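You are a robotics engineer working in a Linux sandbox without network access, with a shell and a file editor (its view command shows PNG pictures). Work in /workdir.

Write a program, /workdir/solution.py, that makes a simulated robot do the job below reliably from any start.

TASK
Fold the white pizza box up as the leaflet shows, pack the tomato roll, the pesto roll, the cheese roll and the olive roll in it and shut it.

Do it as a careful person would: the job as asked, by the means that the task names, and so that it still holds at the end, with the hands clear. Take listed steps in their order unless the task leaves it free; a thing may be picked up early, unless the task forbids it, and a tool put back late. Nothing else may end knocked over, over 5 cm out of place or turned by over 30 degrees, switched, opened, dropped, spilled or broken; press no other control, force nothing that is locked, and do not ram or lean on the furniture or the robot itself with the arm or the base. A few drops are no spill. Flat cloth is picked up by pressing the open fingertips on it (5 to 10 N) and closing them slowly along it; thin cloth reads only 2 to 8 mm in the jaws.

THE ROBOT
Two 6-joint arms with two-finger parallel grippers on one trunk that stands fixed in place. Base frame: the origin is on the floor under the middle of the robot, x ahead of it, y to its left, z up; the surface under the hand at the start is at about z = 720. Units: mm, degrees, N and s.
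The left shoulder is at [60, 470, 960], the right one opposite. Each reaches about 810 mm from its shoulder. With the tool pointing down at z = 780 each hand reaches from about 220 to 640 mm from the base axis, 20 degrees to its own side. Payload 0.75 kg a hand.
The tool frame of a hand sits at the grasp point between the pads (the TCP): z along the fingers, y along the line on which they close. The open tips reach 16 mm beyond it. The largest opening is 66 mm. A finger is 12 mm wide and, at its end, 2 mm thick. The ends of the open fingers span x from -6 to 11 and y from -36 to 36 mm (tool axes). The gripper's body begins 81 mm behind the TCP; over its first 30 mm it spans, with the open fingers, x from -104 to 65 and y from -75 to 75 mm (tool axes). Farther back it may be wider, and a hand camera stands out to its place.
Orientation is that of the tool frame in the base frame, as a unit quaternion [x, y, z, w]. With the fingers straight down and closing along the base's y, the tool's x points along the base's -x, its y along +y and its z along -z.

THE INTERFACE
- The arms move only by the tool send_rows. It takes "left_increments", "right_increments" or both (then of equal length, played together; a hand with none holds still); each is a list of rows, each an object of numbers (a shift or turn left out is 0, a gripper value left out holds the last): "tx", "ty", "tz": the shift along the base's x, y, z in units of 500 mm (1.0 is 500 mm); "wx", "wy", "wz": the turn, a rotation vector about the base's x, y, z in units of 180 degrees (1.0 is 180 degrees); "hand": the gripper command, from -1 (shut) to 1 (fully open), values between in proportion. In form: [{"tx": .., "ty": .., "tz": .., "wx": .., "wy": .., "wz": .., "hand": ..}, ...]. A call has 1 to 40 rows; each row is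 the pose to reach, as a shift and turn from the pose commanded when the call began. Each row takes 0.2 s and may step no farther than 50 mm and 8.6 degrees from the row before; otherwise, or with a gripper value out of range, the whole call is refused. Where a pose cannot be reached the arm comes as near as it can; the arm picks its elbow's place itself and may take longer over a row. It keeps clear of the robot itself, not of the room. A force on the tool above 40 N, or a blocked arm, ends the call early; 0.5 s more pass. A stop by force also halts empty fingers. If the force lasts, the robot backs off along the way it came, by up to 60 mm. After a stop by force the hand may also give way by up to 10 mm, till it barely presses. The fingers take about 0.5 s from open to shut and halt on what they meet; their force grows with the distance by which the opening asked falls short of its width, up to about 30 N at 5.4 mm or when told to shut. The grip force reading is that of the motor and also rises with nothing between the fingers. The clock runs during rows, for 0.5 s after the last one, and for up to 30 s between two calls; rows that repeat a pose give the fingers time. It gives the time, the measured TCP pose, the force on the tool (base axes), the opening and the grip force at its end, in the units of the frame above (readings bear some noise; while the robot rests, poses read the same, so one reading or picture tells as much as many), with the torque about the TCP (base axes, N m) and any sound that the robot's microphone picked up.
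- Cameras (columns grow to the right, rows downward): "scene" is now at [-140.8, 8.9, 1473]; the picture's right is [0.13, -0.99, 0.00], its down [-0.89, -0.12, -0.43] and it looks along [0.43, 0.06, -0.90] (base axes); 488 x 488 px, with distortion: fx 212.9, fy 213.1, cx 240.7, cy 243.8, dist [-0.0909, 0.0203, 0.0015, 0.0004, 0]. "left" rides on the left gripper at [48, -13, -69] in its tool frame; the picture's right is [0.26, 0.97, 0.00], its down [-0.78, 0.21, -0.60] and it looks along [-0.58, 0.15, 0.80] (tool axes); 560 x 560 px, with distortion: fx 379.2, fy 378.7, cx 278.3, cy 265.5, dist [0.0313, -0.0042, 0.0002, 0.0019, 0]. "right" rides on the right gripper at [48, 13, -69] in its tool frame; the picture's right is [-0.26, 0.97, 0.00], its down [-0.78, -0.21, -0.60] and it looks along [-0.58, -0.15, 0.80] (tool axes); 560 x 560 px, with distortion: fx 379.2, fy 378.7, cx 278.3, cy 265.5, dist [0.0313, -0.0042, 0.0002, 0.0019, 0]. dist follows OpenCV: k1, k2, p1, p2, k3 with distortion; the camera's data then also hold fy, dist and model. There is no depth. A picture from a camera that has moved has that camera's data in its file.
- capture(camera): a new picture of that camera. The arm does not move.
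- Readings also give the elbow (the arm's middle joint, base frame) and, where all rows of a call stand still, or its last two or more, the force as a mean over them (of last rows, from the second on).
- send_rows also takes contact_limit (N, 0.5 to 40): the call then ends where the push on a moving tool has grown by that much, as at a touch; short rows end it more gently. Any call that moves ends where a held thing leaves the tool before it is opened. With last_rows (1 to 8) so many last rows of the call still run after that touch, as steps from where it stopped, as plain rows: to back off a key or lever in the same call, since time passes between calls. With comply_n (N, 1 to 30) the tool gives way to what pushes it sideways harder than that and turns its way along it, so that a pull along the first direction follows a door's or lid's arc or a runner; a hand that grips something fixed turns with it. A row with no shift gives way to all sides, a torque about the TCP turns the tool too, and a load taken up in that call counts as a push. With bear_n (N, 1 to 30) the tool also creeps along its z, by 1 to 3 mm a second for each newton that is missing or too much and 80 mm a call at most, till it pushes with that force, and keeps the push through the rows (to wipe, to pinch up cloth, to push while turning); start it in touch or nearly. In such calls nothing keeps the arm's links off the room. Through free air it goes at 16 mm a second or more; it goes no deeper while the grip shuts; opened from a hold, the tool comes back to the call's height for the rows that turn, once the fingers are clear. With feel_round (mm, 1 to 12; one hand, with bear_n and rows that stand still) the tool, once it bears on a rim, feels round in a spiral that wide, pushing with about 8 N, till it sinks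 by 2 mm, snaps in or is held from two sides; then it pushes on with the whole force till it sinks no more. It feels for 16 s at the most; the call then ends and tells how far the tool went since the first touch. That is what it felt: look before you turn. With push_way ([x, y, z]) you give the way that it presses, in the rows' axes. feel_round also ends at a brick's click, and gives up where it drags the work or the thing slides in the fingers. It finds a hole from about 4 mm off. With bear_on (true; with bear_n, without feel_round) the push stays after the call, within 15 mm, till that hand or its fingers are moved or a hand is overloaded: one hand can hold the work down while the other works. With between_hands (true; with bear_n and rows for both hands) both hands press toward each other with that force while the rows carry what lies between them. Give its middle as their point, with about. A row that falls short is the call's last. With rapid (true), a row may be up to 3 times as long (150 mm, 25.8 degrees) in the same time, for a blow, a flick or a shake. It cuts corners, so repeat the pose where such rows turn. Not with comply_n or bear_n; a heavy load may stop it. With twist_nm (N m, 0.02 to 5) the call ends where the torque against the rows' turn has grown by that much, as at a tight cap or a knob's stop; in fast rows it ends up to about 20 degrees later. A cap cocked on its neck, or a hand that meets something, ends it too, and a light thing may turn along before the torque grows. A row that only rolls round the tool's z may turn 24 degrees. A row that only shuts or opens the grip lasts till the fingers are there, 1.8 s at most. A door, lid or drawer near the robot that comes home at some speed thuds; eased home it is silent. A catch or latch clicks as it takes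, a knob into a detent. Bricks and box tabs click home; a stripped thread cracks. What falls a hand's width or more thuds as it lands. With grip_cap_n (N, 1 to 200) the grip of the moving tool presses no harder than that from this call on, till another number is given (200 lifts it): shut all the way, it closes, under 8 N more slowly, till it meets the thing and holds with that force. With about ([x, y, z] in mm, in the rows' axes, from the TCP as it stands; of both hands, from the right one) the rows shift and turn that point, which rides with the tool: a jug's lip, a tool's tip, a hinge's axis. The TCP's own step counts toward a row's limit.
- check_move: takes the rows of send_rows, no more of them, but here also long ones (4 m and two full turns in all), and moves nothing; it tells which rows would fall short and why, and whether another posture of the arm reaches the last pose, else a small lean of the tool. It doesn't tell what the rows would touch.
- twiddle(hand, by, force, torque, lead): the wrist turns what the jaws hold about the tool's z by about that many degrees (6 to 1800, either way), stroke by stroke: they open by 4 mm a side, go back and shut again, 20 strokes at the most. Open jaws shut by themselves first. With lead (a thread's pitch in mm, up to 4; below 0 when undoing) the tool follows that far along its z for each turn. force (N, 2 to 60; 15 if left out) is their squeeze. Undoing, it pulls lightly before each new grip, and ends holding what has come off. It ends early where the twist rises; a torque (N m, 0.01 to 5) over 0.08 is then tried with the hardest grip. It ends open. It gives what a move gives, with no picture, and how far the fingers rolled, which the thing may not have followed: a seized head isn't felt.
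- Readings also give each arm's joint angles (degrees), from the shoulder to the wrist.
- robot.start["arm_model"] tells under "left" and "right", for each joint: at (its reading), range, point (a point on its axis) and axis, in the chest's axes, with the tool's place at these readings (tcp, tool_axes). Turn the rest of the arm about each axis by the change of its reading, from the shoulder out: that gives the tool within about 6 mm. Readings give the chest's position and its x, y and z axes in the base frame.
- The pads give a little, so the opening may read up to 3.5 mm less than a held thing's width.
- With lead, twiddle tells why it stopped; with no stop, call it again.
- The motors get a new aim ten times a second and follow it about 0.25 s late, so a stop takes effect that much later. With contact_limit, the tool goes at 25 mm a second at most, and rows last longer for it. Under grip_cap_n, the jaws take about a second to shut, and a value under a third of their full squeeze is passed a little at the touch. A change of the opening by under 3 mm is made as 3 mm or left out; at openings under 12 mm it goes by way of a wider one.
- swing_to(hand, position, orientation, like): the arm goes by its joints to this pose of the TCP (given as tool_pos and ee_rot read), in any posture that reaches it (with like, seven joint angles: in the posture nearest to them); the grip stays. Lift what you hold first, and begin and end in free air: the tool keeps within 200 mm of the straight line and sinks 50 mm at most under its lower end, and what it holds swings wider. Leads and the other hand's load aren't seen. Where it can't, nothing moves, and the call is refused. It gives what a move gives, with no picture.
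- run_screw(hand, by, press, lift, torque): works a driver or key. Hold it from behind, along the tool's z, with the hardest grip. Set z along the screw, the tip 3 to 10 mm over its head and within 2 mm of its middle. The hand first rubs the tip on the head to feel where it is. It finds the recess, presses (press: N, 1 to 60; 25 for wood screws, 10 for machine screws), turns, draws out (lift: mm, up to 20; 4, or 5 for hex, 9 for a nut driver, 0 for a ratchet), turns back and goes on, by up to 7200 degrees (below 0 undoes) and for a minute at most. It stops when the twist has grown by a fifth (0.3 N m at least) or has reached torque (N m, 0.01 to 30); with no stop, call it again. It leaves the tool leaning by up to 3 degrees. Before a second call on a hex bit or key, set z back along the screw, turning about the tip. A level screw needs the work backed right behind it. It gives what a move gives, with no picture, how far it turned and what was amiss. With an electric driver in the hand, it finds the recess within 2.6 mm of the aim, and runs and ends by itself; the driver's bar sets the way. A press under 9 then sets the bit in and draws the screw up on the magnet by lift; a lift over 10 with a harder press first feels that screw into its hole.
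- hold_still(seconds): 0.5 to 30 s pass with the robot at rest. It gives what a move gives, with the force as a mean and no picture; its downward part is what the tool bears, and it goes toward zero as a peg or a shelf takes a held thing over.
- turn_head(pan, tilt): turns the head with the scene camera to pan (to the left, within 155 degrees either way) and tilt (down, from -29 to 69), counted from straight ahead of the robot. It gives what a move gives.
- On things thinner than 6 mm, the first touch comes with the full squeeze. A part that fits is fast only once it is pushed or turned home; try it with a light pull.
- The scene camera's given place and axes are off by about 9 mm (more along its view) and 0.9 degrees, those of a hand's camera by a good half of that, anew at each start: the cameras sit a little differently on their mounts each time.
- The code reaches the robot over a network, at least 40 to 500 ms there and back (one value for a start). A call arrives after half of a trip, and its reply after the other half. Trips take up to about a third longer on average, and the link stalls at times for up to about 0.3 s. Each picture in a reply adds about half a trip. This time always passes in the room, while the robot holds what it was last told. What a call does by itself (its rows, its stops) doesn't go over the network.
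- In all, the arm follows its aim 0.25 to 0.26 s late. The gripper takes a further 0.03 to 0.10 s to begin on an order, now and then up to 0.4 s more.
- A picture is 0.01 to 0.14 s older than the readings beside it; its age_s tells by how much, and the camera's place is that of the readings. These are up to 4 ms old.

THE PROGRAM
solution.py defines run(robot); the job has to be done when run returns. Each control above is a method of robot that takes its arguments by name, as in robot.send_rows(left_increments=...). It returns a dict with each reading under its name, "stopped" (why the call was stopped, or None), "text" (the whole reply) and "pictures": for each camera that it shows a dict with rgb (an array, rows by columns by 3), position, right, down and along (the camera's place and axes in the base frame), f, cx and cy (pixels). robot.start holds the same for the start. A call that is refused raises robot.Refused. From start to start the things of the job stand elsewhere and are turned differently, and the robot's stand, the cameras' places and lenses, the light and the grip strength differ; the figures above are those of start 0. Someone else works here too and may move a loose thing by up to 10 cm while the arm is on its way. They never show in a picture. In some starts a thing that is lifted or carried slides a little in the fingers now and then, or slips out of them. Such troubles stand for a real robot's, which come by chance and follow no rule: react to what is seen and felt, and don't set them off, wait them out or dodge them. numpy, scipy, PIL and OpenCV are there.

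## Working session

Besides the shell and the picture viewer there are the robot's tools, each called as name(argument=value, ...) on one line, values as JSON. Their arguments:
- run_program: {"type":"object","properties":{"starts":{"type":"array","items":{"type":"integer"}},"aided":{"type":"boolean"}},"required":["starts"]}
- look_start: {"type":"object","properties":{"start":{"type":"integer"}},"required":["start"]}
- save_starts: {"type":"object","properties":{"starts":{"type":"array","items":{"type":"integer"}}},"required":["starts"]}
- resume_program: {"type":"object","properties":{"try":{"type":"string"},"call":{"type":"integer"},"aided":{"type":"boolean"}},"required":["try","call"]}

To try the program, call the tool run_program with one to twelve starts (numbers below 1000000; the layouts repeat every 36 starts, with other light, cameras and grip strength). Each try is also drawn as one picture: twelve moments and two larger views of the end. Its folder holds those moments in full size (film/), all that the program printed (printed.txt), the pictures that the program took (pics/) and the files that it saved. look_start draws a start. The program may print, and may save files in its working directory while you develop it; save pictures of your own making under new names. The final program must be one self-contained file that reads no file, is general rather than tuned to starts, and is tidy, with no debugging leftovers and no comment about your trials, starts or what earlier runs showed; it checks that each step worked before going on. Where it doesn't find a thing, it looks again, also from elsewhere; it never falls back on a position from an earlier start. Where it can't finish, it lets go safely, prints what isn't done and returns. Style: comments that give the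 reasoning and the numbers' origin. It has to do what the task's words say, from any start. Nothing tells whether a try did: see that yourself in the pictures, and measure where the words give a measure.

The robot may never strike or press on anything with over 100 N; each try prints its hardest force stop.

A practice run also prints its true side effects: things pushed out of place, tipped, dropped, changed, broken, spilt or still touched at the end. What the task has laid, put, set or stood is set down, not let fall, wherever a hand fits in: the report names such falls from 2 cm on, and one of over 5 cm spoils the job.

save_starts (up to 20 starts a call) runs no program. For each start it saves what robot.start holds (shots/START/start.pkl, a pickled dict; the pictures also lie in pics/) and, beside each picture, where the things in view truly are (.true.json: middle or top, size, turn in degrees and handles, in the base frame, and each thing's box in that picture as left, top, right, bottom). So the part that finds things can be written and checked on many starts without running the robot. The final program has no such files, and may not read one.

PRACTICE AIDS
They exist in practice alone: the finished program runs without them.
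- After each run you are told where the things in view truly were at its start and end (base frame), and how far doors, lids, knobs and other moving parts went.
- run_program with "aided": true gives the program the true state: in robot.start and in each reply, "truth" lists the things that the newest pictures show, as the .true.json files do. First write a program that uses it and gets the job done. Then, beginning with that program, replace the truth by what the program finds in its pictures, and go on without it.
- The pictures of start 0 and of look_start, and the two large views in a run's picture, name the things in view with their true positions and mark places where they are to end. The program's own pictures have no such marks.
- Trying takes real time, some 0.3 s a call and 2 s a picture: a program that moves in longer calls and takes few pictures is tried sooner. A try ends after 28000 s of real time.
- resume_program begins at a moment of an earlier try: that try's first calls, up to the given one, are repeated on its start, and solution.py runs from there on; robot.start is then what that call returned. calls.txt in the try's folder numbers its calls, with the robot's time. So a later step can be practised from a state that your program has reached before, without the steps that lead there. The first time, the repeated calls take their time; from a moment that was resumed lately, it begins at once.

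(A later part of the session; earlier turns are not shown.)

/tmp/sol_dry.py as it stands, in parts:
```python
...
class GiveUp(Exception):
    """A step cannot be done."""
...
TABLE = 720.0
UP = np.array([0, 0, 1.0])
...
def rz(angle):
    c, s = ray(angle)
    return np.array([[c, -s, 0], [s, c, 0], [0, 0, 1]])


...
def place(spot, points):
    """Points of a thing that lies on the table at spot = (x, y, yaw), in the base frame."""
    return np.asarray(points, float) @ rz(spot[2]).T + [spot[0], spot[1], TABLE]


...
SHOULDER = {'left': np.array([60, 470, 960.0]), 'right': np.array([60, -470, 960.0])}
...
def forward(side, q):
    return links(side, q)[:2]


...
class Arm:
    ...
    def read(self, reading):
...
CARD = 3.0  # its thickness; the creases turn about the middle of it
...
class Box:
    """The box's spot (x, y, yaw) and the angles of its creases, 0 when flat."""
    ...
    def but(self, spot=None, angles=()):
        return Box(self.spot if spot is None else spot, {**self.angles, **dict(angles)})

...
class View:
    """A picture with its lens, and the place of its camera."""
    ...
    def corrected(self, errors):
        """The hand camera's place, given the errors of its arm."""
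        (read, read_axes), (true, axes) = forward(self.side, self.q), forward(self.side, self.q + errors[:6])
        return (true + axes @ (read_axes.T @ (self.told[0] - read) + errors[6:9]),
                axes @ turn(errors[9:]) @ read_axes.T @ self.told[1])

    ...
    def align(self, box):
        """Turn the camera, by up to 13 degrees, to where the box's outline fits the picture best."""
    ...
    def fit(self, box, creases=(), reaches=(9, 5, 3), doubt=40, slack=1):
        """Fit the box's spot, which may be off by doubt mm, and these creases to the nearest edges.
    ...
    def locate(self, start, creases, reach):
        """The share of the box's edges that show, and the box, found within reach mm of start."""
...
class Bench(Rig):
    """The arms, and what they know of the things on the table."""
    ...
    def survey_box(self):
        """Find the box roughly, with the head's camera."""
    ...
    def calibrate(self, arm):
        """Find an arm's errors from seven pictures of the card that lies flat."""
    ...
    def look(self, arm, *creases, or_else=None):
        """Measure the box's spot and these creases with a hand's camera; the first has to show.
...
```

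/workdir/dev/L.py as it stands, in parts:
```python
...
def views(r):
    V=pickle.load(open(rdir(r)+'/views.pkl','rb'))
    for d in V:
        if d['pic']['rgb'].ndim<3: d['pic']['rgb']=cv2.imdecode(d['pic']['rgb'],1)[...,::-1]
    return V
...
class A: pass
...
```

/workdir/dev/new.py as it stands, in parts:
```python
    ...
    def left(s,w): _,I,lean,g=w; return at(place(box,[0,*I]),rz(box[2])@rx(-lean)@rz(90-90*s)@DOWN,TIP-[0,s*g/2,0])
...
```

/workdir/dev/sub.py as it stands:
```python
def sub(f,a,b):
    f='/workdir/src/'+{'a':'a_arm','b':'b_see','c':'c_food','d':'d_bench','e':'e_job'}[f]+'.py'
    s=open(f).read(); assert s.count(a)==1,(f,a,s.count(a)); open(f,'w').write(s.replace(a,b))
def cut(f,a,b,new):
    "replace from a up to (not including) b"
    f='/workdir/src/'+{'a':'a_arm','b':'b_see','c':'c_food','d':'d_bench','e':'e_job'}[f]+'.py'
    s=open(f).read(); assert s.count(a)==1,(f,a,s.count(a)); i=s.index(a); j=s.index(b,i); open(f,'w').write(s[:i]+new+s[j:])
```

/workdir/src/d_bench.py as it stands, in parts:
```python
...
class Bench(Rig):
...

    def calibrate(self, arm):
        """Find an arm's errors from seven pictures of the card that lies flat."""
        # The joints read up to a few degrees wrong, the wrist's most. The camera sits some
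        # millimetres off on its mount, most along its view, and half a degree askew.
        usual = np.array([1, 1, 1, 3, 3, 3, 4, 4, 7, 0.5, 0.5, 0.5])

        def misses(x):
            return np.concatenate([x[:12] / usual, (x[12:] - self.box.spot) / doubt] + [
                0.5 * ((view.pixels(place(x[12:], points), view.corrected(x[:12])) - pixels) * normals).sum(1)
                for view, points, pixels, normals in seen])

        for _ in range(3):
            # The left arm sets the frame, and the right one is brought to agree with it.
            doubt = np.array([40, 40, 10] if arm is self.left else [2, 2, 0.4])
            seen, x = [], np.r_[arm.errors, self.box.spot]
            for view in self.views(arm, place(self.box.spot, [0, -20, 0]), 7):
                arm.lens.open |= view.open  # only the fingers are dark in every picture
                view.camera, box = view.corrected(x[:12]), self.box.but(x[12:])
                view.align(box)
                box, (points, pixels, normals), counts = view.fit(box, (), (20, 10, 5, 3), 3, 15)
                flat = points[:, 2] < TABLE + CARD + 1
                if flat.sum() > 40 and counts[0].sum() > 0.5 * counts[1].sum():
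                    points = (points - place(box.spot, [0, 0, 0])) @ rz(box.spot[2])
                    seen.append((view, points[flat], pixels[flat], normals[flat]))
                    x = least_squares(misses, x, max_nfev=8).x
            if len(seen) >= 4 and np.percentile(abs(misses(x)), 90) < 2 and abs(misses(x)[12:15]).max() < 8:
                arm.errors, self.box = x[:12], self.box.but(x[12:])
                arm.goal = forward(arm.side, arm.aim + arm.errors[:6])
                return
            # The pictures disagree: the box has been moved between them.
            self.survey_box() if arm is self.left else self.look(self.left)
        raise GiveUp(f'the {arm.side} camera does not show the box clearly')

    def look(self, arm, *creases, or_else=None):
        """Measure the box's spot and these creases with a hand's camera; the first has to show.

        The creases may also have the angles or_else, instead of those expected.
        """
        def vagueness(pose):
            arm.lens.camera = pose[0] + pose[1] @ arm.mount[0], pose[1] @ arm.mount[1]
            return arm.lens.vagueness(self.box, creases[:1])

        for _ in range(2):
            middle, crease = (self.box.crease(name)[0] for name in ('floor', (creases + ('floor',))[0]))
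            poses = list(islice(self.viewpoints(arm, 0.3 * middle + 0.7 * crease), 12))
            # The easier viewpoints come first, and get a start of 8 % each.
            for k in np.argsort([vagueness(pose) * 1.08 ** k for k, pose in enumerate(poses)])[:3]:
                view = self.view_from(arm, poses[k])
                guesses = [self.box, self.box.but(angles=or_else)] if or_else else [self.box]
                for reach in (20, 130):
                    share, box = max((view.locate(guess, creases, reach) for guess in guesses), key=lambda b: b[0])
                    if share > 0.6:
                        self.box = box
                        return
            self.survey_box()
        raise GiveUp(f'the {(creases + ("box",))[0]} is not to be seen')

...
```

```bash
cd /workdir; sed -n 300,560p src/e_job.py; cat dev/rig.py; cat dev/mk; cat dev/L.py
```

```text
        """Get under the lid's started flap and raise the back wall, which then rests a third up."""
        arm, bent = self.left, self.box.angles['lid flap']
        start = self.box.angles[name]

        def face(wall, lid, flap, distance):
            return outer_face(1, (51, 178, distance), (wall, lid, flap))

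        edge = face(start, 0, bent, 41.5)
        under = min(edge[1] - 3, 9)
        steps = [(edge + [12, -under], 40), (edge + [-5, -under], 40)]
        steps += [(face(wall, min(wall, 8), bent + 2, distance) - [0, share * under], np.interp(wall, [10, 50], [40, 55]))
                  for wall, share, distance in ((4, 1, 38), (10, 1, 38), (18, 1, 38), (28, 0.8, 38), (38, 0.5, 38),
                                                (48, 0.2, 34), (58, 0, 26), (68, 0, 14), (78, 0, 1), (86, 0, 1), (92, 0, 1))
                  if wall > start]

        def poses(spin):
            return [self.across(point, spin, -lean) for point, lean in steps]

        self.take_front()
        spin = arm.choose((0, 180), poses)
        self.hover(arm, lambda: moved(poses(spin)[0], 70 * UP), 0)
        self.go(arm, poses(spin)[0], free=True)
        self.go(arm, poses(spin)[1], mm=5)
        self.go(arm, *poses(spin)[2:], mm=12)
        self.wait(6)
        self.go(arm, *(moved(arm.goal, rz(self.box.spot[2]) @ [0, v, z]) for v, z in ((60, 10), (130, 5), (170, 5))))
        self.expect(name, 34)

    def raise_back(self):
        self.fold('lid flap', 10, 'front wall', self.nip)
        self.fold('back wall', 24, 'back wall', self.lift_lid, 'lid', 'lid flap')

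    def fold_lid_flaps(self):
        def wing(name):
            self.take_front()
            self.bend(name, 33, 164, (60, 65), 75 * self.box.crease('lid flap')[1][:, 0])
            self.expect('lid flap', 0)  # the hand has brushed it back

        def flap(name):
            self.take_front()
            self.look(self.left, name, 'back wall')
            self.bend(name, 16, 130, (0, 15, -15, 30, -30))

        for name in ('far wing', 'near wing'):
            self.fold(name, 84, name, wing, 'back wall')
        self.fold('lid flap', 70, 'rolls', flap)
        self.park(self.left)
        self.withdraw(self.right)

    def rolls_in(self, view, spot, reach, height):
        """The middle of the underside of each roll that lies on a surface of this height."""
        def surface(top):
            on_board, in_box = ((abs((top[:2] - where[:2]) @ rz(where[2])[:2, :2]) < BOARD_HALF).all()
                                for where in (self.board, self.box.spot))
            return BOARD_HEIGHT if on_board else CARD if in_box else 0

        tops = find_rolls(view, place(spot, [0, 0, height + ROLL_HEIGHT]), reach, 0.31 if height else 0.4)
        return [top - ROLL_HEIGHT * UP for _, top in tops if surface(top) == height]

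    def packed_rolls(self):
        self.look(self.right)
        return self.rolls_in(self.shoot(self.right), self.box.spot, 150, CARD)

    def loose_rolls(self):
        """The rolls on the table, else those on the board; sought farther afield if there are none."""
        def found(view, spot, reach):
            return self.rolls_in(view, spot, reach, 0) + self.rolls_in(view, spot, reach, BOARD_HEIGHT)

        rolls = found(self.look_at_board(), self.board, 260)
        for spot in (self.board, (self.board + self.box.spot) / 2):
            for view in self.views(self.right, place(spot, [0, 0, 0]), 0 if rolls else 3):
                rolls = rolls or found(view, spot, 320)
        return rolls

    def move_roll(self, source, slot, others):
        """Carry a roll to (u, v) in the box, past the other rolls; tells if it was set down."""
        arm, target = self.right, place(self.box.spot, [*slot, CARD + 1])
        rim = np.array([[*ROLL_RADIUS * ray(k), ROLL_HEIGHT] for k in range(0, 360, 15)])
        solid = np.vstack([self.box.cloud(1), board_edges(self.board)[0] + BOARD_HEIGHT / 2 * UP]
                          + [other + rim for other in others])
        solid = solid[solid[:, 2] > TABLE + CARD + 3]

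        def around(point, heading, lean, height=0):
            """The hand round a roll, its lower corner 3.5 mm above the roll's underside."""
            axes = rz(arm.heading(point) + heading) @ ry(-lean) @ DOWN
            sink = 8.5 - 6 * ray(lean)[1]
            return at(point + (12 + height) * UP + axes[:, 2] * sink / ray(lean)[0], axes)

        @cache
        def cramp(end, heading, lean):
            """How awkward a grasp is at the source (0) or the target (1), and how near to things."""
            position, axes = pose = around((source, target)[end], heading, lean)
            apart = solid - (position + OPEN_HAND @ axes.T)[:, None]
            room = np.hypot(*apart[apart[..., 2] > -2][:, :2].T).min(initial=12)
            return arm.strain([pose, moved(pose, 65 * UP)]) + abs(heading) / 10 + (12 - room) ** 2

        # The hand keeps its lean on the way, so that the roll stays level.
        spins = range(-150, 151, 10)
        heading, lean = min(product(range(-90, 91, 10), range(0, 36, 5)),
                            key=lambda w: cramp(1, *w) + min(cramp(0, k, w[1]) for k in spins) + w[1] / 3)
        over_box = around(target, heading, lean, 62)
        spin = arm.choose(spins, lambda k: line(around(source, k, lean, 54), over_box, 40, 15),
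                          lambda k: cramp(0, k, lean))
        self.move_to(arm, around(source, spin, lean, 65))
        for reach in (25, 10):  # it may be moved while the hand is on its way
            near = [top for _, top in find_rolls(self.shoot(arm), source + ROLL_HEIGHT * UP, 60)
                    if np.hypot(*(top - source)[:2]) < reach]
            if not near:
                self.rise(arm, 40)
                raise Astray
            source = near[0] - ROLL_HEIGHT * UP
            self.go(arm, around(source, spin, lean, 25), free=True)
        self.feel_down(arm, around(source, spin, lean, 7.5))
        self.go(arm, around(source, spin, lean), mm=5, free=True)
        # Dough keeps a dent from 7 N on, and the grip overshoots a little as it touches.
        self.grip(arm, 0, 3.5, rest=6)
        carry = ((around(source, spin, lean, TABLE + 66 - source[2]), 15), (over_box, 20),
                 (around(target, heading, lean, 12), 15), (around(target, heading, lean), 4))
        for pose, mm in carry:
            if arm.gap > ROLL_RADIUS * 1.5:
                self.go(arm, pose, mm=mm, free=mm > 4, carrying=True, grip_cap_n=5)
        set_down = arm.gap > ROLL_RADIUS * 1.5
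        self.grip(arm, 62, 3.5)
        self.rise(arm)
        return set_down

    def pack(self):
        set_down, tries = [], 0  # (u, v) of the rolls that were set down in the box

        def in_box(roll):
            return ((roll - place(self.box.spot, [0, 0, 0])) @ rz(self.box.spot[2]))[:2]

        for _ in range(12):
            packed = self.packed_rolls()
            # A roll that has slipped and fallen into the box is taken up again and set down.
            packed.sort(key=lambda roll: -min((np.hypot(*(in_box(roll) - spot)) for spot in set_down), default=0))
            tries = tries + 1 if len(packed) > len(set_down) else 0
            if tries > 2:
                set_down = list(map(in_box, packed))
            fallen = len(packed) > len(set_down)
            rolls = packed if fallen else (self.loose_rolls() if len(packed) < len(ROLLS) else [])
            if not rolls:
                break
            others = packed[1:] if fallen else packed + rolls[1:]

            def crowding(slot):
                return sum(max(0, 66 - np.hypot(*(in_box(roll) - slot))) for roll in others)

            slot = min((np.add(slot, shift) for slot in SLOTS for shift in product((0, -10, 10), repeat=2)),
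                       key=crowding)
            with suppress(Astray):
                if self.move_roll(rolls[0], slot, others):
                    set_down.append(slot)
        if len(packed) < len(ROLLS):
            raise GiveUp(f'only {len(packed)} of the rolls are in the box')

    def close_lid(self):
        """The left hand pushes the lid over; the right one holds the box, then guides the flap in."""
        left, right, start, lead = self.left, self.right, self.box.angles['back wall'], 0

        def face(angle, distance):  # the back wall takes the first 90 degrees, the lid the rest
            return outer_face(1, (51, distance), (min(angle, 90), max(angle - 90, 0)))

        def brace(angle):
            """One finger presses the lid near its crease, the other backs the back wall."""
            v, z = [95.5, 35] - face(angle, 50)
            return face(angle, 50) + [0, lead], bearing([v, -z]), np.hypot(v, z)

        def pushing(spin, point, lean, gap):
            return self.across(point, spin, -lean, gap=-gap), gap, NO_PUSH

        def horn(point, corner=-1):
            """The right hand with the upper (1) or lower (-1) corner of its fingers' ends at (v, z)."""
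            return self.across(point - corner * 6 * ray(42), horn_spin, 42)

        def on_flap(angle, flap):
            """On the flap's outside, 25 mm from its crease or else just over the front wall."""
            root, point = (outer_face(1, (51, 178, d), (90, angle - 90, flap)) for d in (1, 25))
            return horn(point + (root - point) * max(0, 67 - point[1]) / (root[1] - point[1]), 1)

        def lower(angle, guided=False):
            """The soft wrist trails by up to 10 mm under the creases' load, so it is led by that."""
            nonlocal lead
            self.play({left: [pushing(spin, *brace(angle))],
                       **({right: [(on_flap(min(angle, 171), 101), 40, NO_PUSH)]} if guided else {})})
            miss = TABLE + face(angle, 50)[1] - left.tip(-ray(spin)[0])[2]
            lead = np.clip(lead + 0.7 * miss, -14, 3)

        steps = [(face(start, 166) + 25 * ray(start - 90) + [25, 0], 50, 0),
                 (face(start, 166) + 8 * ray(start - 90), 50, 0), (face(start + 8, 166), 50, 0)]
        steps += [(face(angle, distance), lean, gap) for angle, distance, lean, gap in (
            (52, 166, 50, 0), (62, 160, 50, 0), (72, 150, 50, 0), (84, 135, 50, 0), (96, 118, 50, 0),
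            (108, 95, 50, 20), (120, 72, 48, 40), (132, 56, 45, 58), (144, 50, 42, 62), (155, 50, 38, 62))
            if angle > start + 8]
        horn_spin = right.choose((90, -90), lambda k: [self.across((-86, z), k, 42) for z in (58, 110)])
        self.land(right, lambda: horn([-91, 54]), 40, 8)
        spin = left.choose((0, 180), lambda k: [pushing(k, *step)[0] for step in steps + [brace(180)]])
        first, behind = pushing(spin, *steps[0])[0], rz(self.box.spot[2]) @ [0, 30, 0]
        self.move_to(left, moved(first, behind + 130 * UP), 0)
        self.go(left, moved(first, behind + 10 * UP), first, free=True)
        self.trace(left, [pushing(spin, *step) for step in steps[1:]], mm=10)
        self.go(right, horn([-97, 62]), horn([-135, 76]), mm=10)
        for angle in (156, 158, 160, 160):
            lower(angle)
        # The flap rests short of a right angle, and needs 7 degrees more than one to clear the wall.
        flaps = np.linspace(self.box.angles['lid flap'] - 30, 101, 8)
        self.go(right, moved(on_flap(160, flaps[0]), -0.6 * behind), free=True)
        self.go(right, *(on_flap(160, flap) for flap in flaps), mm=6)
        for angle in (160, 162, 164, 166, 168, 170, 172, 173):
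            lower(angle, True)
        self.go(right, horn([-115, 66]), mm=8)
        for angle in (175, 177, 179):
            lower(angle)
        self.go(right, horn([-115, 82]), horn([-74, 74]), mm=12)
        self.go(right, horn([-74, 53]), mm=4)
        self.go(right, right.goal, push=-8 * UP, rest=2)
        self.wait(10)
        # The hands leave on ways that would also clear a lid that springs up again.
        self.box = self.box.but(angles=SPRUNG)
        self.rise(left, 110)
        self.park(left)
        self.go(right, horn([-80, 66]), horn([-150, 110]), mm=6)
        self.park(right)

    def shut(self):
        for _ in range(4):
            with suppress(Astray):
                self.slide(self.spot_for('rolls'))
                self.look(self.left, 'back wall', 'lid', 'lid flap')
                self.close_lid()
                self.look(self.left, 'lid', 'back wall', 'lid flap', or_else=SHUT)
            if self.box.angles['back wall'] + self.box.angles['lid'] > 175:
                return
        raise GiveUp('the lid does not stay shut')

    def put_board_back(self):
        if self.board_home is None:
            return
        clear = self.board_home[1] + self.board_reach() + 130
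        if self.box.spot[1] < clear:
            self.slide(np.array([self.box.spot[0], clear + 10, self.box.spot[2]]))
        self.park(self.left)
        self.slide_board(self.board_home)

    def steps(self):
        return (self.get_ready, self.make_room, self.raise_sides, self.turn_in_ears, self.start_inner_wall,
                self.lock_front, self.raise_back, self.fold_lid_flaps, self.pack, self.shut, self.put_board_back)


def run(robot):
    job = Job(robot)
    try:
        for step in job.steps():
            step()
        print('The box is folded, packed and shut.')
    except (GiveUp, Astray, robot.Refused) as reason:
        print(f'Not done, from "{step.__name__.replace("_", " ")}" on: {reason}')
    for arm in job.arms:
        with suppress(GiveUp, robot.Refused):
            job.withdraw(arm)


# ===== dev harness
import pickle,os,sys,glob,time,traceback
np.set_printoptions(precision=1,suppress=True,linewidth=200)
DRY=os.getcwd()=='/tmp/dry'
TRUE={'near side':'left side','far side':'right side','near front ear':'left front ear','far front ear':'right front ear','near back ear':'left back ear','far back ear':'right back ear','near wing':'left lid wing','far wing':'right lid wing'}
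SHORT={n:''.join(w[0] for w in n.split()).upper() for n in PANELS if n!='floor'}; SHORT.update({'far wing':'FWG','near wing':'NWG'})
class Spy:
    def __init__(s,robot,n=0):
        s.r=robot; s.start=robot.start; s.Refused=robot.Refused; s.n=n; s.T={}; s.now={}; s.note(robot.start); s.views=[]; s.clock=0; s.calls=[]
    def note(s,r):
        s.last=r; s.clock=r.get('clock',getattr(s,'clock',0))
        if 'truth' in r:
            t=r['truth']; t=t['things'] if isinstance(t,dict) else t
            s.now={x['name'].replace('white pizza box','').strip():x for x in t}; s.T.update(s.now)
    def __getattr__(s,k):
        f=getattr(s.r,k)
        def g(**kw):
            r=f(**kw); s.n+=1; s.note(r)
            s.calls.append((s.n,k,sys._getframe(1).f_code.co_name,[x.name for x in traceback.extract_stack()][-7:-1],{a:b for a,b in r.items() if a not in('pictures','truth')},{a:(t.get('now'),t.get('centre'),t.get('yaw')) for a,t in s.now.items()}))
            snd=[l for l in r['text'].split('\n') if 'heard' in l or 'approached as far' in l]
            if snd or r['stopped']: print('  !',s.n,[x.name for x in traceback.extract_stack() if x.name not in('send','play','go','g','<module>')][-2:],(r['stopped'] or '')[:60],[l[:60] for l in snd])
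            return r
        return g
    def angles(s): return {n:s.now[TRUE.get(n,n)]['now'] for n in SHORT if TRUE.get(n,n) in s.now and 'now' in s.now[TRUE.get(n,n)]}
    def state(s):
        b=s.now.get('')
        return (f"{b['centre'][:2]} y{b['yaw']:.0f} " if b else '')+' '.join(f'{SHORT[n]}{a:.0f}' for n,a in s.angles().items() if abs(a)>.5)
def watch(cls,name,after):
    f=getattr(cls,name)
    def g(self,*a,**k):
        r=f(self,*a,**k); after(self,r,*a); return r
    g.__name__=name; setattr(cls,name,g)
def _shot(job,view,arm):
    s=job.robot; s.views.append(dict(n=s.n,side=arm.side,q=arm.q.copy(),errors=arm.errors.copy(),spot=job.box.spot,angles=job.box.angles,board=job.board,truth=s.now,pic=dict(s.last['pictures'][arm.side],rgb=cv2.imencode('.jpg',np.ascontiguousarray(s.last['pictures'][arm.side]['rgb'][...,::-1]),[cv2.IMWRITE_JPEG_QUALITY,97,cv2.IMWRITE_JPEG_SAMPLING_FACTOR,cv2.IMWRITE_JPEG_SAMPLING_FACTOR_444])[1]),why=[x.name for x in traceback.extract_stack()][-6:-2]))
def _look(job,r,arm,*creases):
    s=job.robot; A=s.angles(); b=s.now.get(''); d=job.box.spot-[*b['centre'][:2],b['yaw']] if b else job.box.spot
    print(f" {s.n}look{arm.side[0]} {d.round().astype(int)}",*[f"{SHORT[n]}{job.box.angles[n]:.0f}/{A.get(n,np.nan):.0f}" for n in creases],end=';')
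    if not DRY: save(job)
def _op(name):
    def f(job,r,*a):
        s=job.robot; F=[np.linalg.norm(c[4][h+'_contact_force']) for c in s.calls[-14:] if name in c[3] and 'left_contact_force' in c[4] for h in ('left','right')]
        m=[c[5].get(TRUE.get(a[0],a[0]),[0])[0] or 0 for c in s.calls[-9:]] if a and isinstance(a[0],str) else []
        print(f' {name}'+(f'(F{max(F):.0f}'+(f' max{max(m):.0f}' if m else '')+')' if F else ''),end='')
    return f
watch(Bench,'shoot',_shot); watch(Bench,'look',_look)
watch(Bench,'calibrate',lambda job,r,arm:print(f' {job.robot.n}cal',arm.errors[:6],job.box.spot,end=';'))
watch(Bench,'find_table_edge',lambda job,r:print(' edge',job.edge,end=';'))
watch(Bench,'look_at_board',lambda job,r:print(f' {job.robot.n}board',job.board.round(),job.robot.now.get('serving board',{}).get('centre','')[:2],end=';'))
for _n in ('nip','sweep','bend','roll_front','seat_front','lift_lid','move_roll','close_lid'): watch(Job,_n,_op(_n))
for _n in ('drag_box','carry_by_side','survey_box','survey_board','drag_board'): watch(Bench,_n,_op(_n))
def save(job):
    s=job.robot; job.robot=None
    state=dict(job.__dict__,arms=None,**{a.side:dict({k:v for k,v in a.__dict__.items() if k!='other'},lens={k:v for k,v in a.lens.__dict__.items() if k in('lens','open')}) for a in job.arms},box=(job.box.spot,job.box.angles))
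    job.robot=s; pickle.dump(state,open(f'ck_{s.n}.pkl','wb'))
def load(robot,run,n):
    job=Job.__new__(Job); st=pickle.load(open(glob.glob(f'/workdir/runs/{run}*')[0]+f'/ck_{n}.pkl','rb')); job.__dict__=st
    for h in ('left','right'): a=Arm.__new__(Arm); a.__dict__=st[h]; setattr(job,h,a)
    for h in ('left','right'):
        a=st[h]; v=View.__new__(View)
        if hasattr(a,'lens'): v.__dict__=a.lens
        else:
            V=[d for d in pickle.load(open(glob.glob(f'/workdir/runs/064_start{run.split("start")[1]}')[0]+'/views.pkl','rb')) if d['side']==h][:7]; v=View(V[0]['pic'],a)
            for d in V: v.open|=View(d['pic'],a).open
            c,ax=camera_of(V[0]['pic']); p,t=forward(h,V[0]['q']); a.mount=t.T@(c-p),t.T@ax
        a.lens=v
    job.arms=job.left,job.right; job.left.other,job.right.other=job.right,job.left; job.box=Box(*st['box']); job.robot=Spy(robot,n); return job
def drive(job,steps):
    s=job.robot
    try:
        for step in steps:
            job.stage=step.__name__; step(); job.done=step.__name__; save(job); print(f'\n== {step.__name__} ck{s.n} t{s.clock:.0f} {s.state() if VERBOSE else ""}')
        for arm in job.arms: job.withdraw(arm)
        print('END',s.state())
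    except Exception as e:
        print('\nFAILED',s.n,repr(e),[f'{x.name}:{x.lineno}' for x in traceback.extract_tb(e.__traceback__)][1:],s.state())
    finally:
        if not DRY: pickle.dump(s.views,open('views.pkl','wb')); pickle.dump(s.calls,open('calls.pkl','wb'))
VERBOSE=True
def run(robot):
    job=load(robot,*RESUME) if RESUME else Job(Spy(robot))
    steps=list(job.steps()); names=[f.__name__ for f in steps]
    first=0 if not RESUME else names.index(job.stage)+(job.stage==job.done) if job.stage in names else 2
    drive(job,steps[first:names.index(LAST)+1 if LAST else None])
#!/bin/bash
# mk [last step|-] [run call] : dev build ; mk final
cd /workdir
if [ "$1" = final ]; then cat src/*.py > solution.py; python3 -m py_compile solution.py; exit; fi
cat src/*.py dev/rig.py > solution.py
[ -n "$X" ] && cat dev/$X.py >> solution.py
[ -z "$1" -o "$1" = - ] && echo "LAST=None" >> solution.py || echo "LAST='$1'" >> solution.py
[ -z "$2" ] && echo "RESUME=None" >> solution.py || echo "RESUME=('$2',$3)" >> solution.py
python3 -m py_compile solution.py
import glob,pickle,sys,os
for _f in sorted(glob.glob('/workdir/src/*.py')): exec(compile(open(_f).read(),_f,'exec'))
np.set_printoptions(precision=1,suppress=True,linewidth=200)
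TRUE={'near side':'left side','far side':'right side','near front ear':'left front ear','far front ear':'right front ear','near back ear':'left back ear','far back ear':'right back ear','near wing':'left lid wing','far wing':'right lid wing'}
def rdir(r): 
    a,_,b=r.partition(':'); return sorted(glob.glob(f'/workdir/runs/{a}_start{b or "*"}'))[0]
def views(r):
    V=pickle.load(open(rdir(r)+'/views.pkl','rb'))
    for d in V:
        if d['pic']['rgb'].ndim<3: d['pic']['rgb']=cv2.imdecode(d['pic']['rgb'],1)[...,::-1]
    return V
def calls(r): return pickle.load(open(rdir(r)+'/calls.pkl','rb'))
class A: pass
def view_of(d):
    a=A(); a.side,a.q,a.errors=d['side'],d['q'],d['errors']; return View(d['pic'],a)
def draw(v,box=None,size=420,tag='',found=None):
    im=v.rgb[...,::-1].astype(np.uint8).copy()
    if box is not None:
        for p in v.pixels(v.box_edges(box)[0]):
            if abs(p).max()<2000: cv2.circle(im,tuple(p.round().astype(int).tolist()),1,(0,0,255),-1)
    if found is not None:
        for p in found: cv2.circle(im,tuple(p.round().astype(int).tolist()),2,(0,200,0),-1)
    im=cv2.resize(im,(size,size),interpolation=cv2.INTER_AREA); cv2.putText(im,str(tag),(3,20),0,.6,(0,255,0),2); return im
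def grid(ims,w=4):
    ims=list(ims); w=min(w,len(ims))
    while len(ims)%w: ims.append(ims[0]*0)
    cv2.imwrite('/workdir/v/a.png',np.vstack([np.hstack(ims[i:i+w]) for i in range(0,len(ims),w)]))
```

```bash
cd /workdir; for s in 78 79 80; do echo "--- $s"; cat runs/103_start$s/printed.txt | cut -c1-1500; done
```

```text
--- 78
 survey_box survey_board 20cal [ 0.2  0.4 -0.3 -5.7 -1.8 -0.5] [436.  234.5  18. ]; 35cal [-1.3  0.1 -0.3  2.2  2.3  3.7] [423.7 219.3  16.2]; edge 226.0;
== get_ready ck37 t63 [422.0, 221.0] y16 
 39board [ 320. -134.    3.] [311.0, -137.0]; 41board [ 321. -136.    2.] [311.0, -137.0]; drag_board(F24) 55board [ 377. -257.    3.] [367.0, -257.0];
== make_room ck56 t89 [422.0, 221.0] y16 
 58lookl [14 13  2]; drag_box(F23) 69lookl [14 12  1]; nip(F33 max12) 85lookl [14 13  1] FS11/12; sweep(F28 max151) 102lookl [14 13  2] FS89/90 FFE9/-18 FBE-18/-19; carry_by_side(F29) 114lookl [13 15  1];  ! 125 ['fold', 'nip'] stopped in row 15 (left hand): the force on the tool passed  []
 nip(F33 max10) 130lookl [14 14  2] NS9/10;  ! 141 ['fold', 'nip'] stopped in row 16 (left hand): the force on the tool passed  []
 nip(F31 max14) 146lookl [13 15  2] NS13/13; carry_by_side(F29) 156lookl [14 14  2];  ! 167 ['fold', 'sweep'] stopped in row 29 (left hand): the force on the tool passed  []
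 sweep(F29 max140) 173lookl [13 16  1] NS83/82 NFE-1/-1 NBE-2/-1;
== raise_sides ck175 t331 [413.0, 212.0] y-3 FS86 NS82 NFE-1 NBE-1
 carry_by_side(F26) 185lookl [13 13  1]; 192lookr [ 3  0 -1]; 194lookl [14 14  1] NFE-1/-1; 200lookr [ 2 -1 -1]; 202lookl [14 14  1] NFE-1/-1; bend(F18 max156) 219lookl [13 14  1] NFE87/87; bend(F19 max156) 230lookl [12 14  2] NBE89/88; bend(F23 max-4) 248lookl [13 14  2] FFE-4/-4; carry_by_side(F23) 259lookl [12 13  1]; bend(F25 max156) 277lookl [12 14  2] FFE86/86; bend(F22 max156) 289lookl [12 15  2] FBE89/88;
== turn_in_ears ck291 t580 [403.0, 240.0] y-3 FS89 FFE86 FBE88 NS82 NFE87 NBE88
 nip(F35 max27) 307lookl [11 14  2] IW7/9; nip(F35 max42) 323lookl [11 14  1] IW16/19; carry_by_side(F28) 333lookl [17 13  2]; 348cal [-2.  -0.4  0.1  2.4  1.7  1.9] [380.6  64.7  -1. ];
== start_inner_wall ck348 t676 [374.0, 64.0] y-2 IW19 FS86 FFE86 FBE88 NS82 NFE87 NBE88
 353lookl [17 13  2]; 355lookl [17 13  2]; 372lookr [8 1 1]; 377lookl [17 13  2]; 379lookl [17 13  2]; 396lookr [8 1 1]; 401lookl [17 13  2]; 403lookl [17 13  2]; 420lookr [8 2 1];  ! 443 ['roll_front', 'trace'] stopped in row 6 (right hand): the held thing left the tool; []
 roll_front(F32)  ! 457 ['lock_front', 'seat_front']  ['heard: click, click']
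 seat_front(F26) 474lookl [17 12  2];
== lock_front ck474 t889 [374.0, 66.0] y-4 FW89 WT90 IW90 FS90 FFE90 FBE88 NS89 NFE90 NBE88
 nip(F34 max34) 490lookl [17 14  2] LF13/nan; 494lookr [8 2 1]; 496lookl [18 15  2]; 500lookr [7 1 1]; 502lookl [18 16  2]; 506lookr [7 1 1]; 508lookl [18 16  2]; 512lookr [7 2 1]; 514lookl [18 15  2]; 518lookr [8 1 1]; 520lookl [18 16  2];
FAILED 520 GiveUp('the box does not slide') ['raise_back:1603', 'fold:1301', 'slide:1162'] [374.0, 60.0] y-4 FW89 WT90 IW90 FBE88 NS89 NFE90 NBE88
--- 79
 survey_box survey_board 20cal [ 0.   0.4 -0.3 -4.5 -0.1 -2.1] [454.  300.6 -16.9]; 35cal [ 0.4  0.6 -0.4 -1.4  0.9  1.6] [447.8 289.8 -17.3]; edge 234.0;
== get_ready ck37 t70 [449.0, 289.0] y-18 
 39board [ 461. -134.   -9.] [458.0, -140.0]; 41board [ 462. -133.   -9.] [458.0, -140.0]; drag_board(F27) 55board [ 401. -273.   -8.] [397.0, -279.0];
== make_room ck56 t98 [449.0, 289.0] y-18 
 58lookl [ 5 11  1]; drag_box(F18) 69lookl [7 9 1]; nip(F32 max5) 85lookl [ 7 11  1] FS1/2; nip(F32 max34) 101lookl [ 9 10  1] FS12/14; drag_box(F24) 112lookl [ 7 10  1]; sweep(F29 max153) 129lookl [ 7 11  1] FS90/90 FFE9/-21 FBE-17/-21; carry_by_side(F24) 142lookl [ 8 11  0];  ! 155 ['fold', 'nip'] stopped in row 2 (left hand): the force on the tool passed i []
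 nip(F37 max35) 158lookl [ 6 10  1] NS13/14; carry_by_side(F26) 168lookl [ 7 11  1];  ! 179 ['fold', 'sweep'] stopped in row 29 (left hand): the force on the tool passed  []
 sweep(F27 max141) 185lookl [ 7 12  1] NS83/83 NFE5/-1 NBE-0/-1;
== raise_sides ck187 t381 [419.0, 215.0] y-2 FS86 FFE-21 FBE-21 NS83 NFE-1 NBE-1
 carry_by_side(F23) 197lookl [5 8 1]; 204lookr [0 2 1]; 213lookl [ 7 10  1]; 215lookl [ 7 10  1] NFE-2/-1; 222lookr [0 2 0]; 224lookl [ 8 10  1] NFE-1/-1; 230lookr [0 1 0]; 232lookl [ 8 11  1] NFE-1/-1; 238lookr [0 1 0]; 240lookl [ 8 10  1] NFE-1/-1; 246lookr [0 1 0]; 248lookl [ 9 11  1] NFE-1/-1; 254lookr [0 1 0]; 256lookl [ 8 11  1] NFE-1/-1; 262lookr [0 1 0]; 264lookl [ 8 11  1] NFE-1/-1; 270lookr [0 1 0]; 272lookl [ 8 11  1] NFE-1/-1;
FAILED 272 GiveUp('the near front ear does not stay folded') ['turn_in_ears:1459', 'fold:1305'] [406.0, 242.0] y-1 FS86 FBE-21 NS83 NFE-1 NBE-1
--- 80
 survey_box survey_board 20cal [-0.1 -0.1  0.   4.5  1.6 -2.7] [413.4 339.4 -11.7]; 35cal [ 0.3 -0.1 -0.3 -0.9  0.6  0.5] [418.7 349.1 -11.2]; edge 234.0;
== get_ready ck37 t66 [421.0, 351.0] y-11 
 39board [461. -77.  -8.] [461.0, -87.0]; 41board [459. -79.  -8.] [461.0, -87.0]; drag_board(F28) 55board [ 401. -271.   -7.] [401.0, -280.0];
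== make_room ck56 t98 [421.0, 351.0] y-11 
 58lookl [ -8 -13  -1]; drag_box(F21) 69lookl [-10 -11   0]; drag_box(F21) 80lookl [-11 -11  -1]; nip(F37 max10) 96lookl [ -9 -11  -1] FS10/10; drag_box(F20) 107lookl [-10 -11  -1]; sweep(F30 max149) 124lookl [-10 -12  -1] FS89/89 FFE-14/-14 FBE-15/-15; carry_by_side(F28) 137lookl [-10 -12   0];  ! 148 ['fold', 'nip'] stopped in row 17 (left hand): the force on the tool passed  []
 nip(F33 max11) 153lookl [-11 -13   0] NS11/11; carry_by_side(F30) 163lookl [-10 -13  -1];  ! 174 ['fold', 'sweep'] stopped in row 30 (left hand): the force on the tool passed  []
 sweep(F31 max141) 180lookl [-11 -12  -1] NS84/84 NFE2/-1 NBE-0/-1;
== raise_sides ck182 t373 [437.0, 238.0] y0 FS85 FFE-14 FBE-15 NS84 NFE-1 NBE-1
 carry_by_side(F27) 192lookl [ -9 -12  -1]; 202lookl [-10 -12  -1]; bend(F30 max155) 212lookl [-11 -11  -1] NFE87/88; bend(F26 max158) 223lookl [-10 -11  -1] NBE88/88; bend(F24 max148) 242lookl [-11 -13   0] FFE87/87; bend(F22 max155) 254lookl [ -9 -13   0] FBE88/88;
== turn_in_ears ck256 t558 [414.0, 262.0] y1 FS88 FFE87 FBE88 NS83 NFE88 NBE88
 nip(F36 max28) 272lookl [-13 -12   0] IW7/9; carry_by_side(F23) 282lookl [-11 -12  -1]; nip(F36 max40) 298lookl [-12 -12  -1] IW15/17; carry_by_side(F29) 308lookl [-14 -12   0]; 323cal [ 0.6 -0.5  0.7 -0.7  0.2  0.9] [396.5  89.6  -0. ];
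== start_inner_wall ck323 t681 [404.0, 92.0] y0 IW17 FFE87 NS83 NFE88
 carry_by_side(F30) 333lookl [-14 -12  -1];  ! 355 ['lock_front', 'roll_front'] stopped in row 3 (right hand): the held thing left the tool; []
 roll_front(F32)  ! 367 ['lock_front', 'seat_front']  ['heard: click, click']
 seat_front(F33) 386lookl [-14 -11  -1];
== lock_front ck386 t808 [402.0, 78.0] y0 FW89 WT89 IW91 FS90 FFE90 FBE88 NS89 NFE90 NBE87
 391lookr [-9 -1 -1]; 393lookl [-13 -10  -1]; nip(F31 max8) 409lookl [-12 -11  -1] LF7/nan; 413lookr [-8  2 -1]; 415lookl [-13 -10  -1]; 419lookr [-8  1 -1]; 421lookl [-13 -10  -1]; 425lookr [-8  2 -1]; 427lookl [-13 -10  -1];  ! 440 ['fold', 'nip'] stopped in row 1 (left hand): the force on the tool passed i []
 nip(F37 max43) 443lookl [-13 -11  -1] LF18/nan; 447lookr [-8  3 -1]; 449lookl [-13 -10  -1]; 453lookr [-8  2 -1]; 455lookl [-13 -10  -1]; 459lookr [-9  3 -1]; 461lookl [-13 -10  -1]; 465lookr [-8  3 -1]; 467lookl [-13 -10  -1]; 471lookr [-9  2 -1]; 473lookl [-13 -10  -1];
FAILED 473 GiveUp('the box does not slide') ['raise_back:1603', 'fold:1301', 'slide:1162'] [403.0, 68.0] y0 FW89 WT89 IW91 FFE90 NS89 NFE90 NBE87
```

```bash
cd /workdir; cat > /tmp/e1.py <<'EOF'
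exec(open('/workdir/dev/sub.py').read())
cut('d', "    def calibrate(self, arm):", "    def look(self, arm", '''    def calibrate(self, arm):
        """Find an arm's errors from seven pictures of the card that lies flat.

        An error at the waist turns all that an arm sees alike. It shows only when the right arm
        is brought to agree with the left one about the box's spot, and then for both of them.
        """
        # The joints read up to a few degrees wrong, the wrist's most. The camera sits some
        # millimetres off on its mount, most along its view, and half a degree askew.
        usual = np.array([1, 1, 1, 3, 3, 3, 4, 4, 7, 0.5, 0.5, 0.5])
        doubt = np.array([40, 40, 10] if arm is self.left else [2, 2, 0.4])

        def misses(x):
            errors, spot, left_waist = x[:12], x[12:15], x[15]
            swing, shoulder = self.left.errors[0] - left_waist, SHOULDER['left'] * [1, 1, 0]
            known = shoulder + rz(swing) @ (self.box.spot - shoulder) + swing * UP
            return np.concatenate([errors / usual, (spot - known) / doubt, [left_waist]] + [
                0.5 * ((view.pixels(place(spot, points), view.corrected(errors)) - pixels) * normals).sum(1)
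                for view, points, pixels, normals in seen])

        for _ in range(3):
            seen, x = [], np.r_[arm.errors, self.box.spot, self.left.errors[0]]
            for view in self.views(arm, place(self.box.spot, [0, -20, 0]), 7):
                arm.lens.open |= view.open  # only the fingers are dark in every picture
                view.camera, box = view.corrected(x[:12]), self.box.but(x[12:15])
                view.align(box)
                box, (points, pixels, normals), counts = view.fit(box, (), (20, 10, 5, 3), 3, 15)
                flat = points[:, 2] < TABLE + CARD + 1
                if flat.sum() > 40 and counts[0].sum() > 0.5 * counts[1].sum():
                    points = (points - place(box.spot, [0, 0, 0])) @ rz(box.spot[2])
                    seen.append((view, points[flat], pixels[flat], normals[flat]))
                    x = least_squares(misses, x, max_nfev=8).x
            if len(seen) >= 4 and np.percentile(abs(misses(x)), 90) < 2 and abs(misses(x)[12:15]).max() < 8:
                self.left.errors[0] = x[15]
                arm.errors, self.box = x[:12], self.box.but(x[12:15])
                for each in self.arms:
                    each.goal = forward(each.side, each.aim + each.errors[:6])
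                return
            # The pictures disagree: the box has been moved between them.
            self.survey_box() if arm is self.left else self.look(self.left)
        raise GiveUp(f'the {arm.side} camera does not show the box clearly')

''')
EOF
python3 /tmp/e1.py; cat dev/sub.py; cat > dev/caltest.py <<'EOF'
exec(open('/workdir/dev/L.py').read())
class MA:
    def __init__(s,side): s.side=side; s.errors=np.zeros(12); s.aim=np.zeros(6); s.lens=A(); s.lens.open=False
for r in sys.argv[1:]:
    V=views(r); b=Bench.__new__(Bench); b.left,b.right=b.arms=MA('left'),MA('right'); b.survey_box=lambda:print('RETRY'); b.look=lambda a:print('RETRY')
    groups=[]; last=None
    for i,d in enumerate(V):
        if 'calibrate' in d['why']:
            if last!=(d['side'],i-1): groups.append([])
            groups[-1].append(i); last=d['side'],i
    print(r); out=[]
    def mk(d):
        a=getattr(b,d['side']); a.q=d['q']; return View(d['pic'],a)
    def true(d):
        t=d['truth'].get(''); return np.array([*t['centre'][:2],t['yaw']]) if t else None
    i=0; cnt=0
    for g,nxt in zip(groups,[g[0] for g in groups[1:]]+[len(V)]):
        d=V[g[0]]; arm=getattr(b,d['side'])
        if g is groups[0]: b.box=Box(d['spot'],d['angles'])
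        elif g is not groups[1]:
            e=[e for e in V[:g[0]] if 'look' in e['why'] and e['side']=='left'][-1]
            b.box=mk(e).locate(Box(d['spot'],d['angles']),(),20)[1]
        b.views=lambda *a:(mk(V[k]) for k in g)
        before=b.box.spot
        b.calibrate(arm); print('  cal',arm.side[0],arm.errors[:6],'Lw',b.left.errors[0].round(1),'err',b.box.spot-true(V[g[-1]]))
        if g is not groups[0]:
            for side in ('left','right'):
                L=[e for e in V[g[-1]+1:nxt] if 'look' in e['why'] and e['side']==side and true(e) is not None]
                print('    ',side[0],*[(mk(e).locate(Box(true(e),e['angles']),(),20)[1].spot-true(e)).round().astype(int) for e in L[::max(1,len(L)//4)]])
EOF
(python3 dev/caltest.py 103:78 103:79 103:80 103:72 > /tmp/c1.out 2>&1 &  python3 dev/caltest.py 103:73 103:77 103:82 103:86 > /tmp/c2.out 2>&1; wait); cat /tmp/c1.out /tmp/c2.out
```

```text
def sub(f,a,b):
    f='/workdir/src/'+{'a':'a_arm','b':'b_see','c':'c_food','d':'d_bench','e':'e_job'}[f]+'.py'
    s=open(f).read(); assert s.count(a)==1,(f,a,s.count(a)); open(f,'w').write(s.replace(a,b))
def cut(f,a,b,new):
    "replace from a up to (not including) b"
    f='/workdir/src/'+{'a':'a_arm','b':'b_see','c':'c_food','d':'d_bench','e':'e_job'}[f]+'.py'
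    s=open(f).read(); assert s.count(a)==1,(f,a,s.count(a)); i=s.index(a); j=s.index(b,i); open(f,'w').write(s[:i]+new+s[j:])
103:78
  cal l [ 0.1  0.4 -0.3 -5.7 -1.8 -0.5] Lw 0.1 err [14.  13.5  2. ]
  cal r [-1.5  0.  -0.2  2.3  2.4  4. ] Lw 2.7 err [ 2.2 -4.9 -0.3]
     l [ 3 -4 -1] [ 7 -4 -1] [ 4 -2 -1] [ 2 -2 -1] [-1 -1 -1]
     r [ 3 -3 -1] [ 3 -3 -1] [ 3 -3 -1] [ 2 -4 -1]
  cal r [-1.4 -0.4  0.4  2.3  2.1  4. ] Lw 2.5 err [-0.6 -0.9 -0.7]
     l [ 1  0 -1] [ 0  0 -1] [ 1 -1 -1] [ 1  2 -1] [ 1  2 -1]
     r [ 0  0 -1] [ 0  1 -1] [ 0  0 -1] [ 0  0 -1]
103:79
  cal l [ 0.   0.4 -0.2 -4.5 -0.  -2.1] Lw 0.0 err [ 5.  11.7  1.1]
  cal r [ 0.2  0.5 -0.4 -1.4  1.   1.6] Lw 1.5 err [ 0.3 -1.8  0.5]
     l [1 1 0] [ 0  3 -1] [0 2 0] [ 3  1 -1]
     r [ 1 -1  0] [0 0 0] [ 0 -1  0] [0 0 0]
103:80
  cal l [-0.1 -0.1  0.   4.5  1.6 -2.7] Lw -0.1 err [ -7.6 -11.6  -0.7]
  cal r [ 0.5 -0.  -0.2 -0.9  0.4  0.4] Lw -1.5 err [-3.9  0.8  0. ]
     l [-5 -4  1] [-5 -4  1] [-4 -3  1] [-4 -4  1]
     r
  cal r [ 0.5 -0.5  0.3 -0.8  0.3 -0.1] Lw -1.6 err [-3.  -0.5  0.9]
     l [-3 -3  0] [-1 -2  1] [-2 -2  1] [-3 -1  1] [-3 -1  1]
     r [-3  4  0] [-3  3  0] [-4  4  0] [-4  4  0] [-4  3  0]
103:72
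  cal l [ 0.1  0.2 -0.1 -2.6 -0.5 -2. ] Lw 0.1 err [3.7 5.7 0.5]
  cal r [-0.2  0.   0.3  0.2 -0.5  1. ] Lw 0.8 err [ 1.8 -1.1 -0. ]
     l [2 0 0] [1 1 0] [2 1 0] [1 1 0] [1 1 0]
     r
  cal r [ 0.  -0.1  0.2  0.1 -0.3  1.2] Lw 0.8 err [0.9 1.  0. ]
     l [0 1 0] [1 2 0] [-2  5  0] [14  1  0] [ 0 -3  0]
     r [1 1 0] [0 0 0] [-1 -1  0] [-1 -2  0] [ 0 -1  0]
103:73
  cal l [ 0.1  0.2 -0.2 -2.8 -0.1 -1.2] Lw 0.1 err [5.1 6.6 0.7]
  cal r [ 0.2  0.1  0.1 -0.  -1.2  0.5] Lw 0.8 err [1.4 1.1 0.2]
     l [2 2 0] [1 4 0] [1 2 0] [1 3 0] [1 3 0]
     r
103:77
  cal l [-0.   0.3 -0.3  0.2 -1.3 -0.5] Lw -0.0 err [ 6.4 -1.1 -0.4]
  cal r [-0.2 -0.2  0.4 -0.8 -0.4  2.4] Lw 0.3 err [ 4.9 -4.4 -0.4]
     l [ 5 -4 -1] [ 4 -4 -1] [12 -7 -1] [ 5 -4 -1] [ 4 -3  0]
     r
  cal r [-0.3 -0.5  0.5 -0.8 -0.3  2.6] Lw 0.4 err [ 4.3 -3.5 -0.3]
     l [ 2 -3 -1] [ 1 -4 -1] [ 2 -3 -1] [ 1 -1 -1] [ 1 13 -3]
     r [ 3 -4 -1] [ 3 -3 -1] [ 3 -3 -1] [ 3 -3 -1] [ 3 -4 -1]
103:82
  cal l [-0.  -0.1 -0.1  1.5 -0.6  0.1] Lw -0.0 err [ 1.2 -4.  -0.5]
  cal r [-1.2  0.3 -0.8  3.7  0.   0.3] Lw -0.7 err [4.4 0.2 0.2]
     l [4 0 0] [4 2 0] [1 2 0] [4 1 0] [2 1 0]
     r [6 1 0] [3 0 0]
  cal r [-1.2 -0.4 -0.3  3.8  0.1  0.4] Lw -0.5 err [ 2.6  1.3 -0. ]
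     l [3 0 0] [3 2 0] [ 3  0 -1] [2 1 0] [ 2 -3 -1]
     r [2 2 0] [1 1 0] [ 2  2 -1] [ 1  1 -1] [ 1  1 -1]
103:86
  cal l [ 0.   0.3 -0.5 -1.7 -1.4 -4.1] Lw 0.0 err [ 8.6  4.2 -0.2]
  cal r [ 0.4  0.8 -0.5 -3.2  1.1  3.6] Lw 1.1 err [ 4.7 -5.6 -0.6]
     l [ 5 -3 -1] [ 4 -2  0] [ 5 -2 -1] [ 5 -1 -1] [ 3 -1  0]
     r
  cal r [ 0.4  0.3 -0.2 -3.3  1.1  4. ] Lw 1.3 err [ 1.7 -4.3 -0.3]
     l [ 2 -3 -1] [ 1 -3 -1] [-1 -3 -2] [-4  0 -1]
     r [ 2 -4  0] [ 0 -6 -1] [ 1 -4 -1] [ 1 -5 -1] [ 1 -4 -1] [ 1 -5 -1]
```

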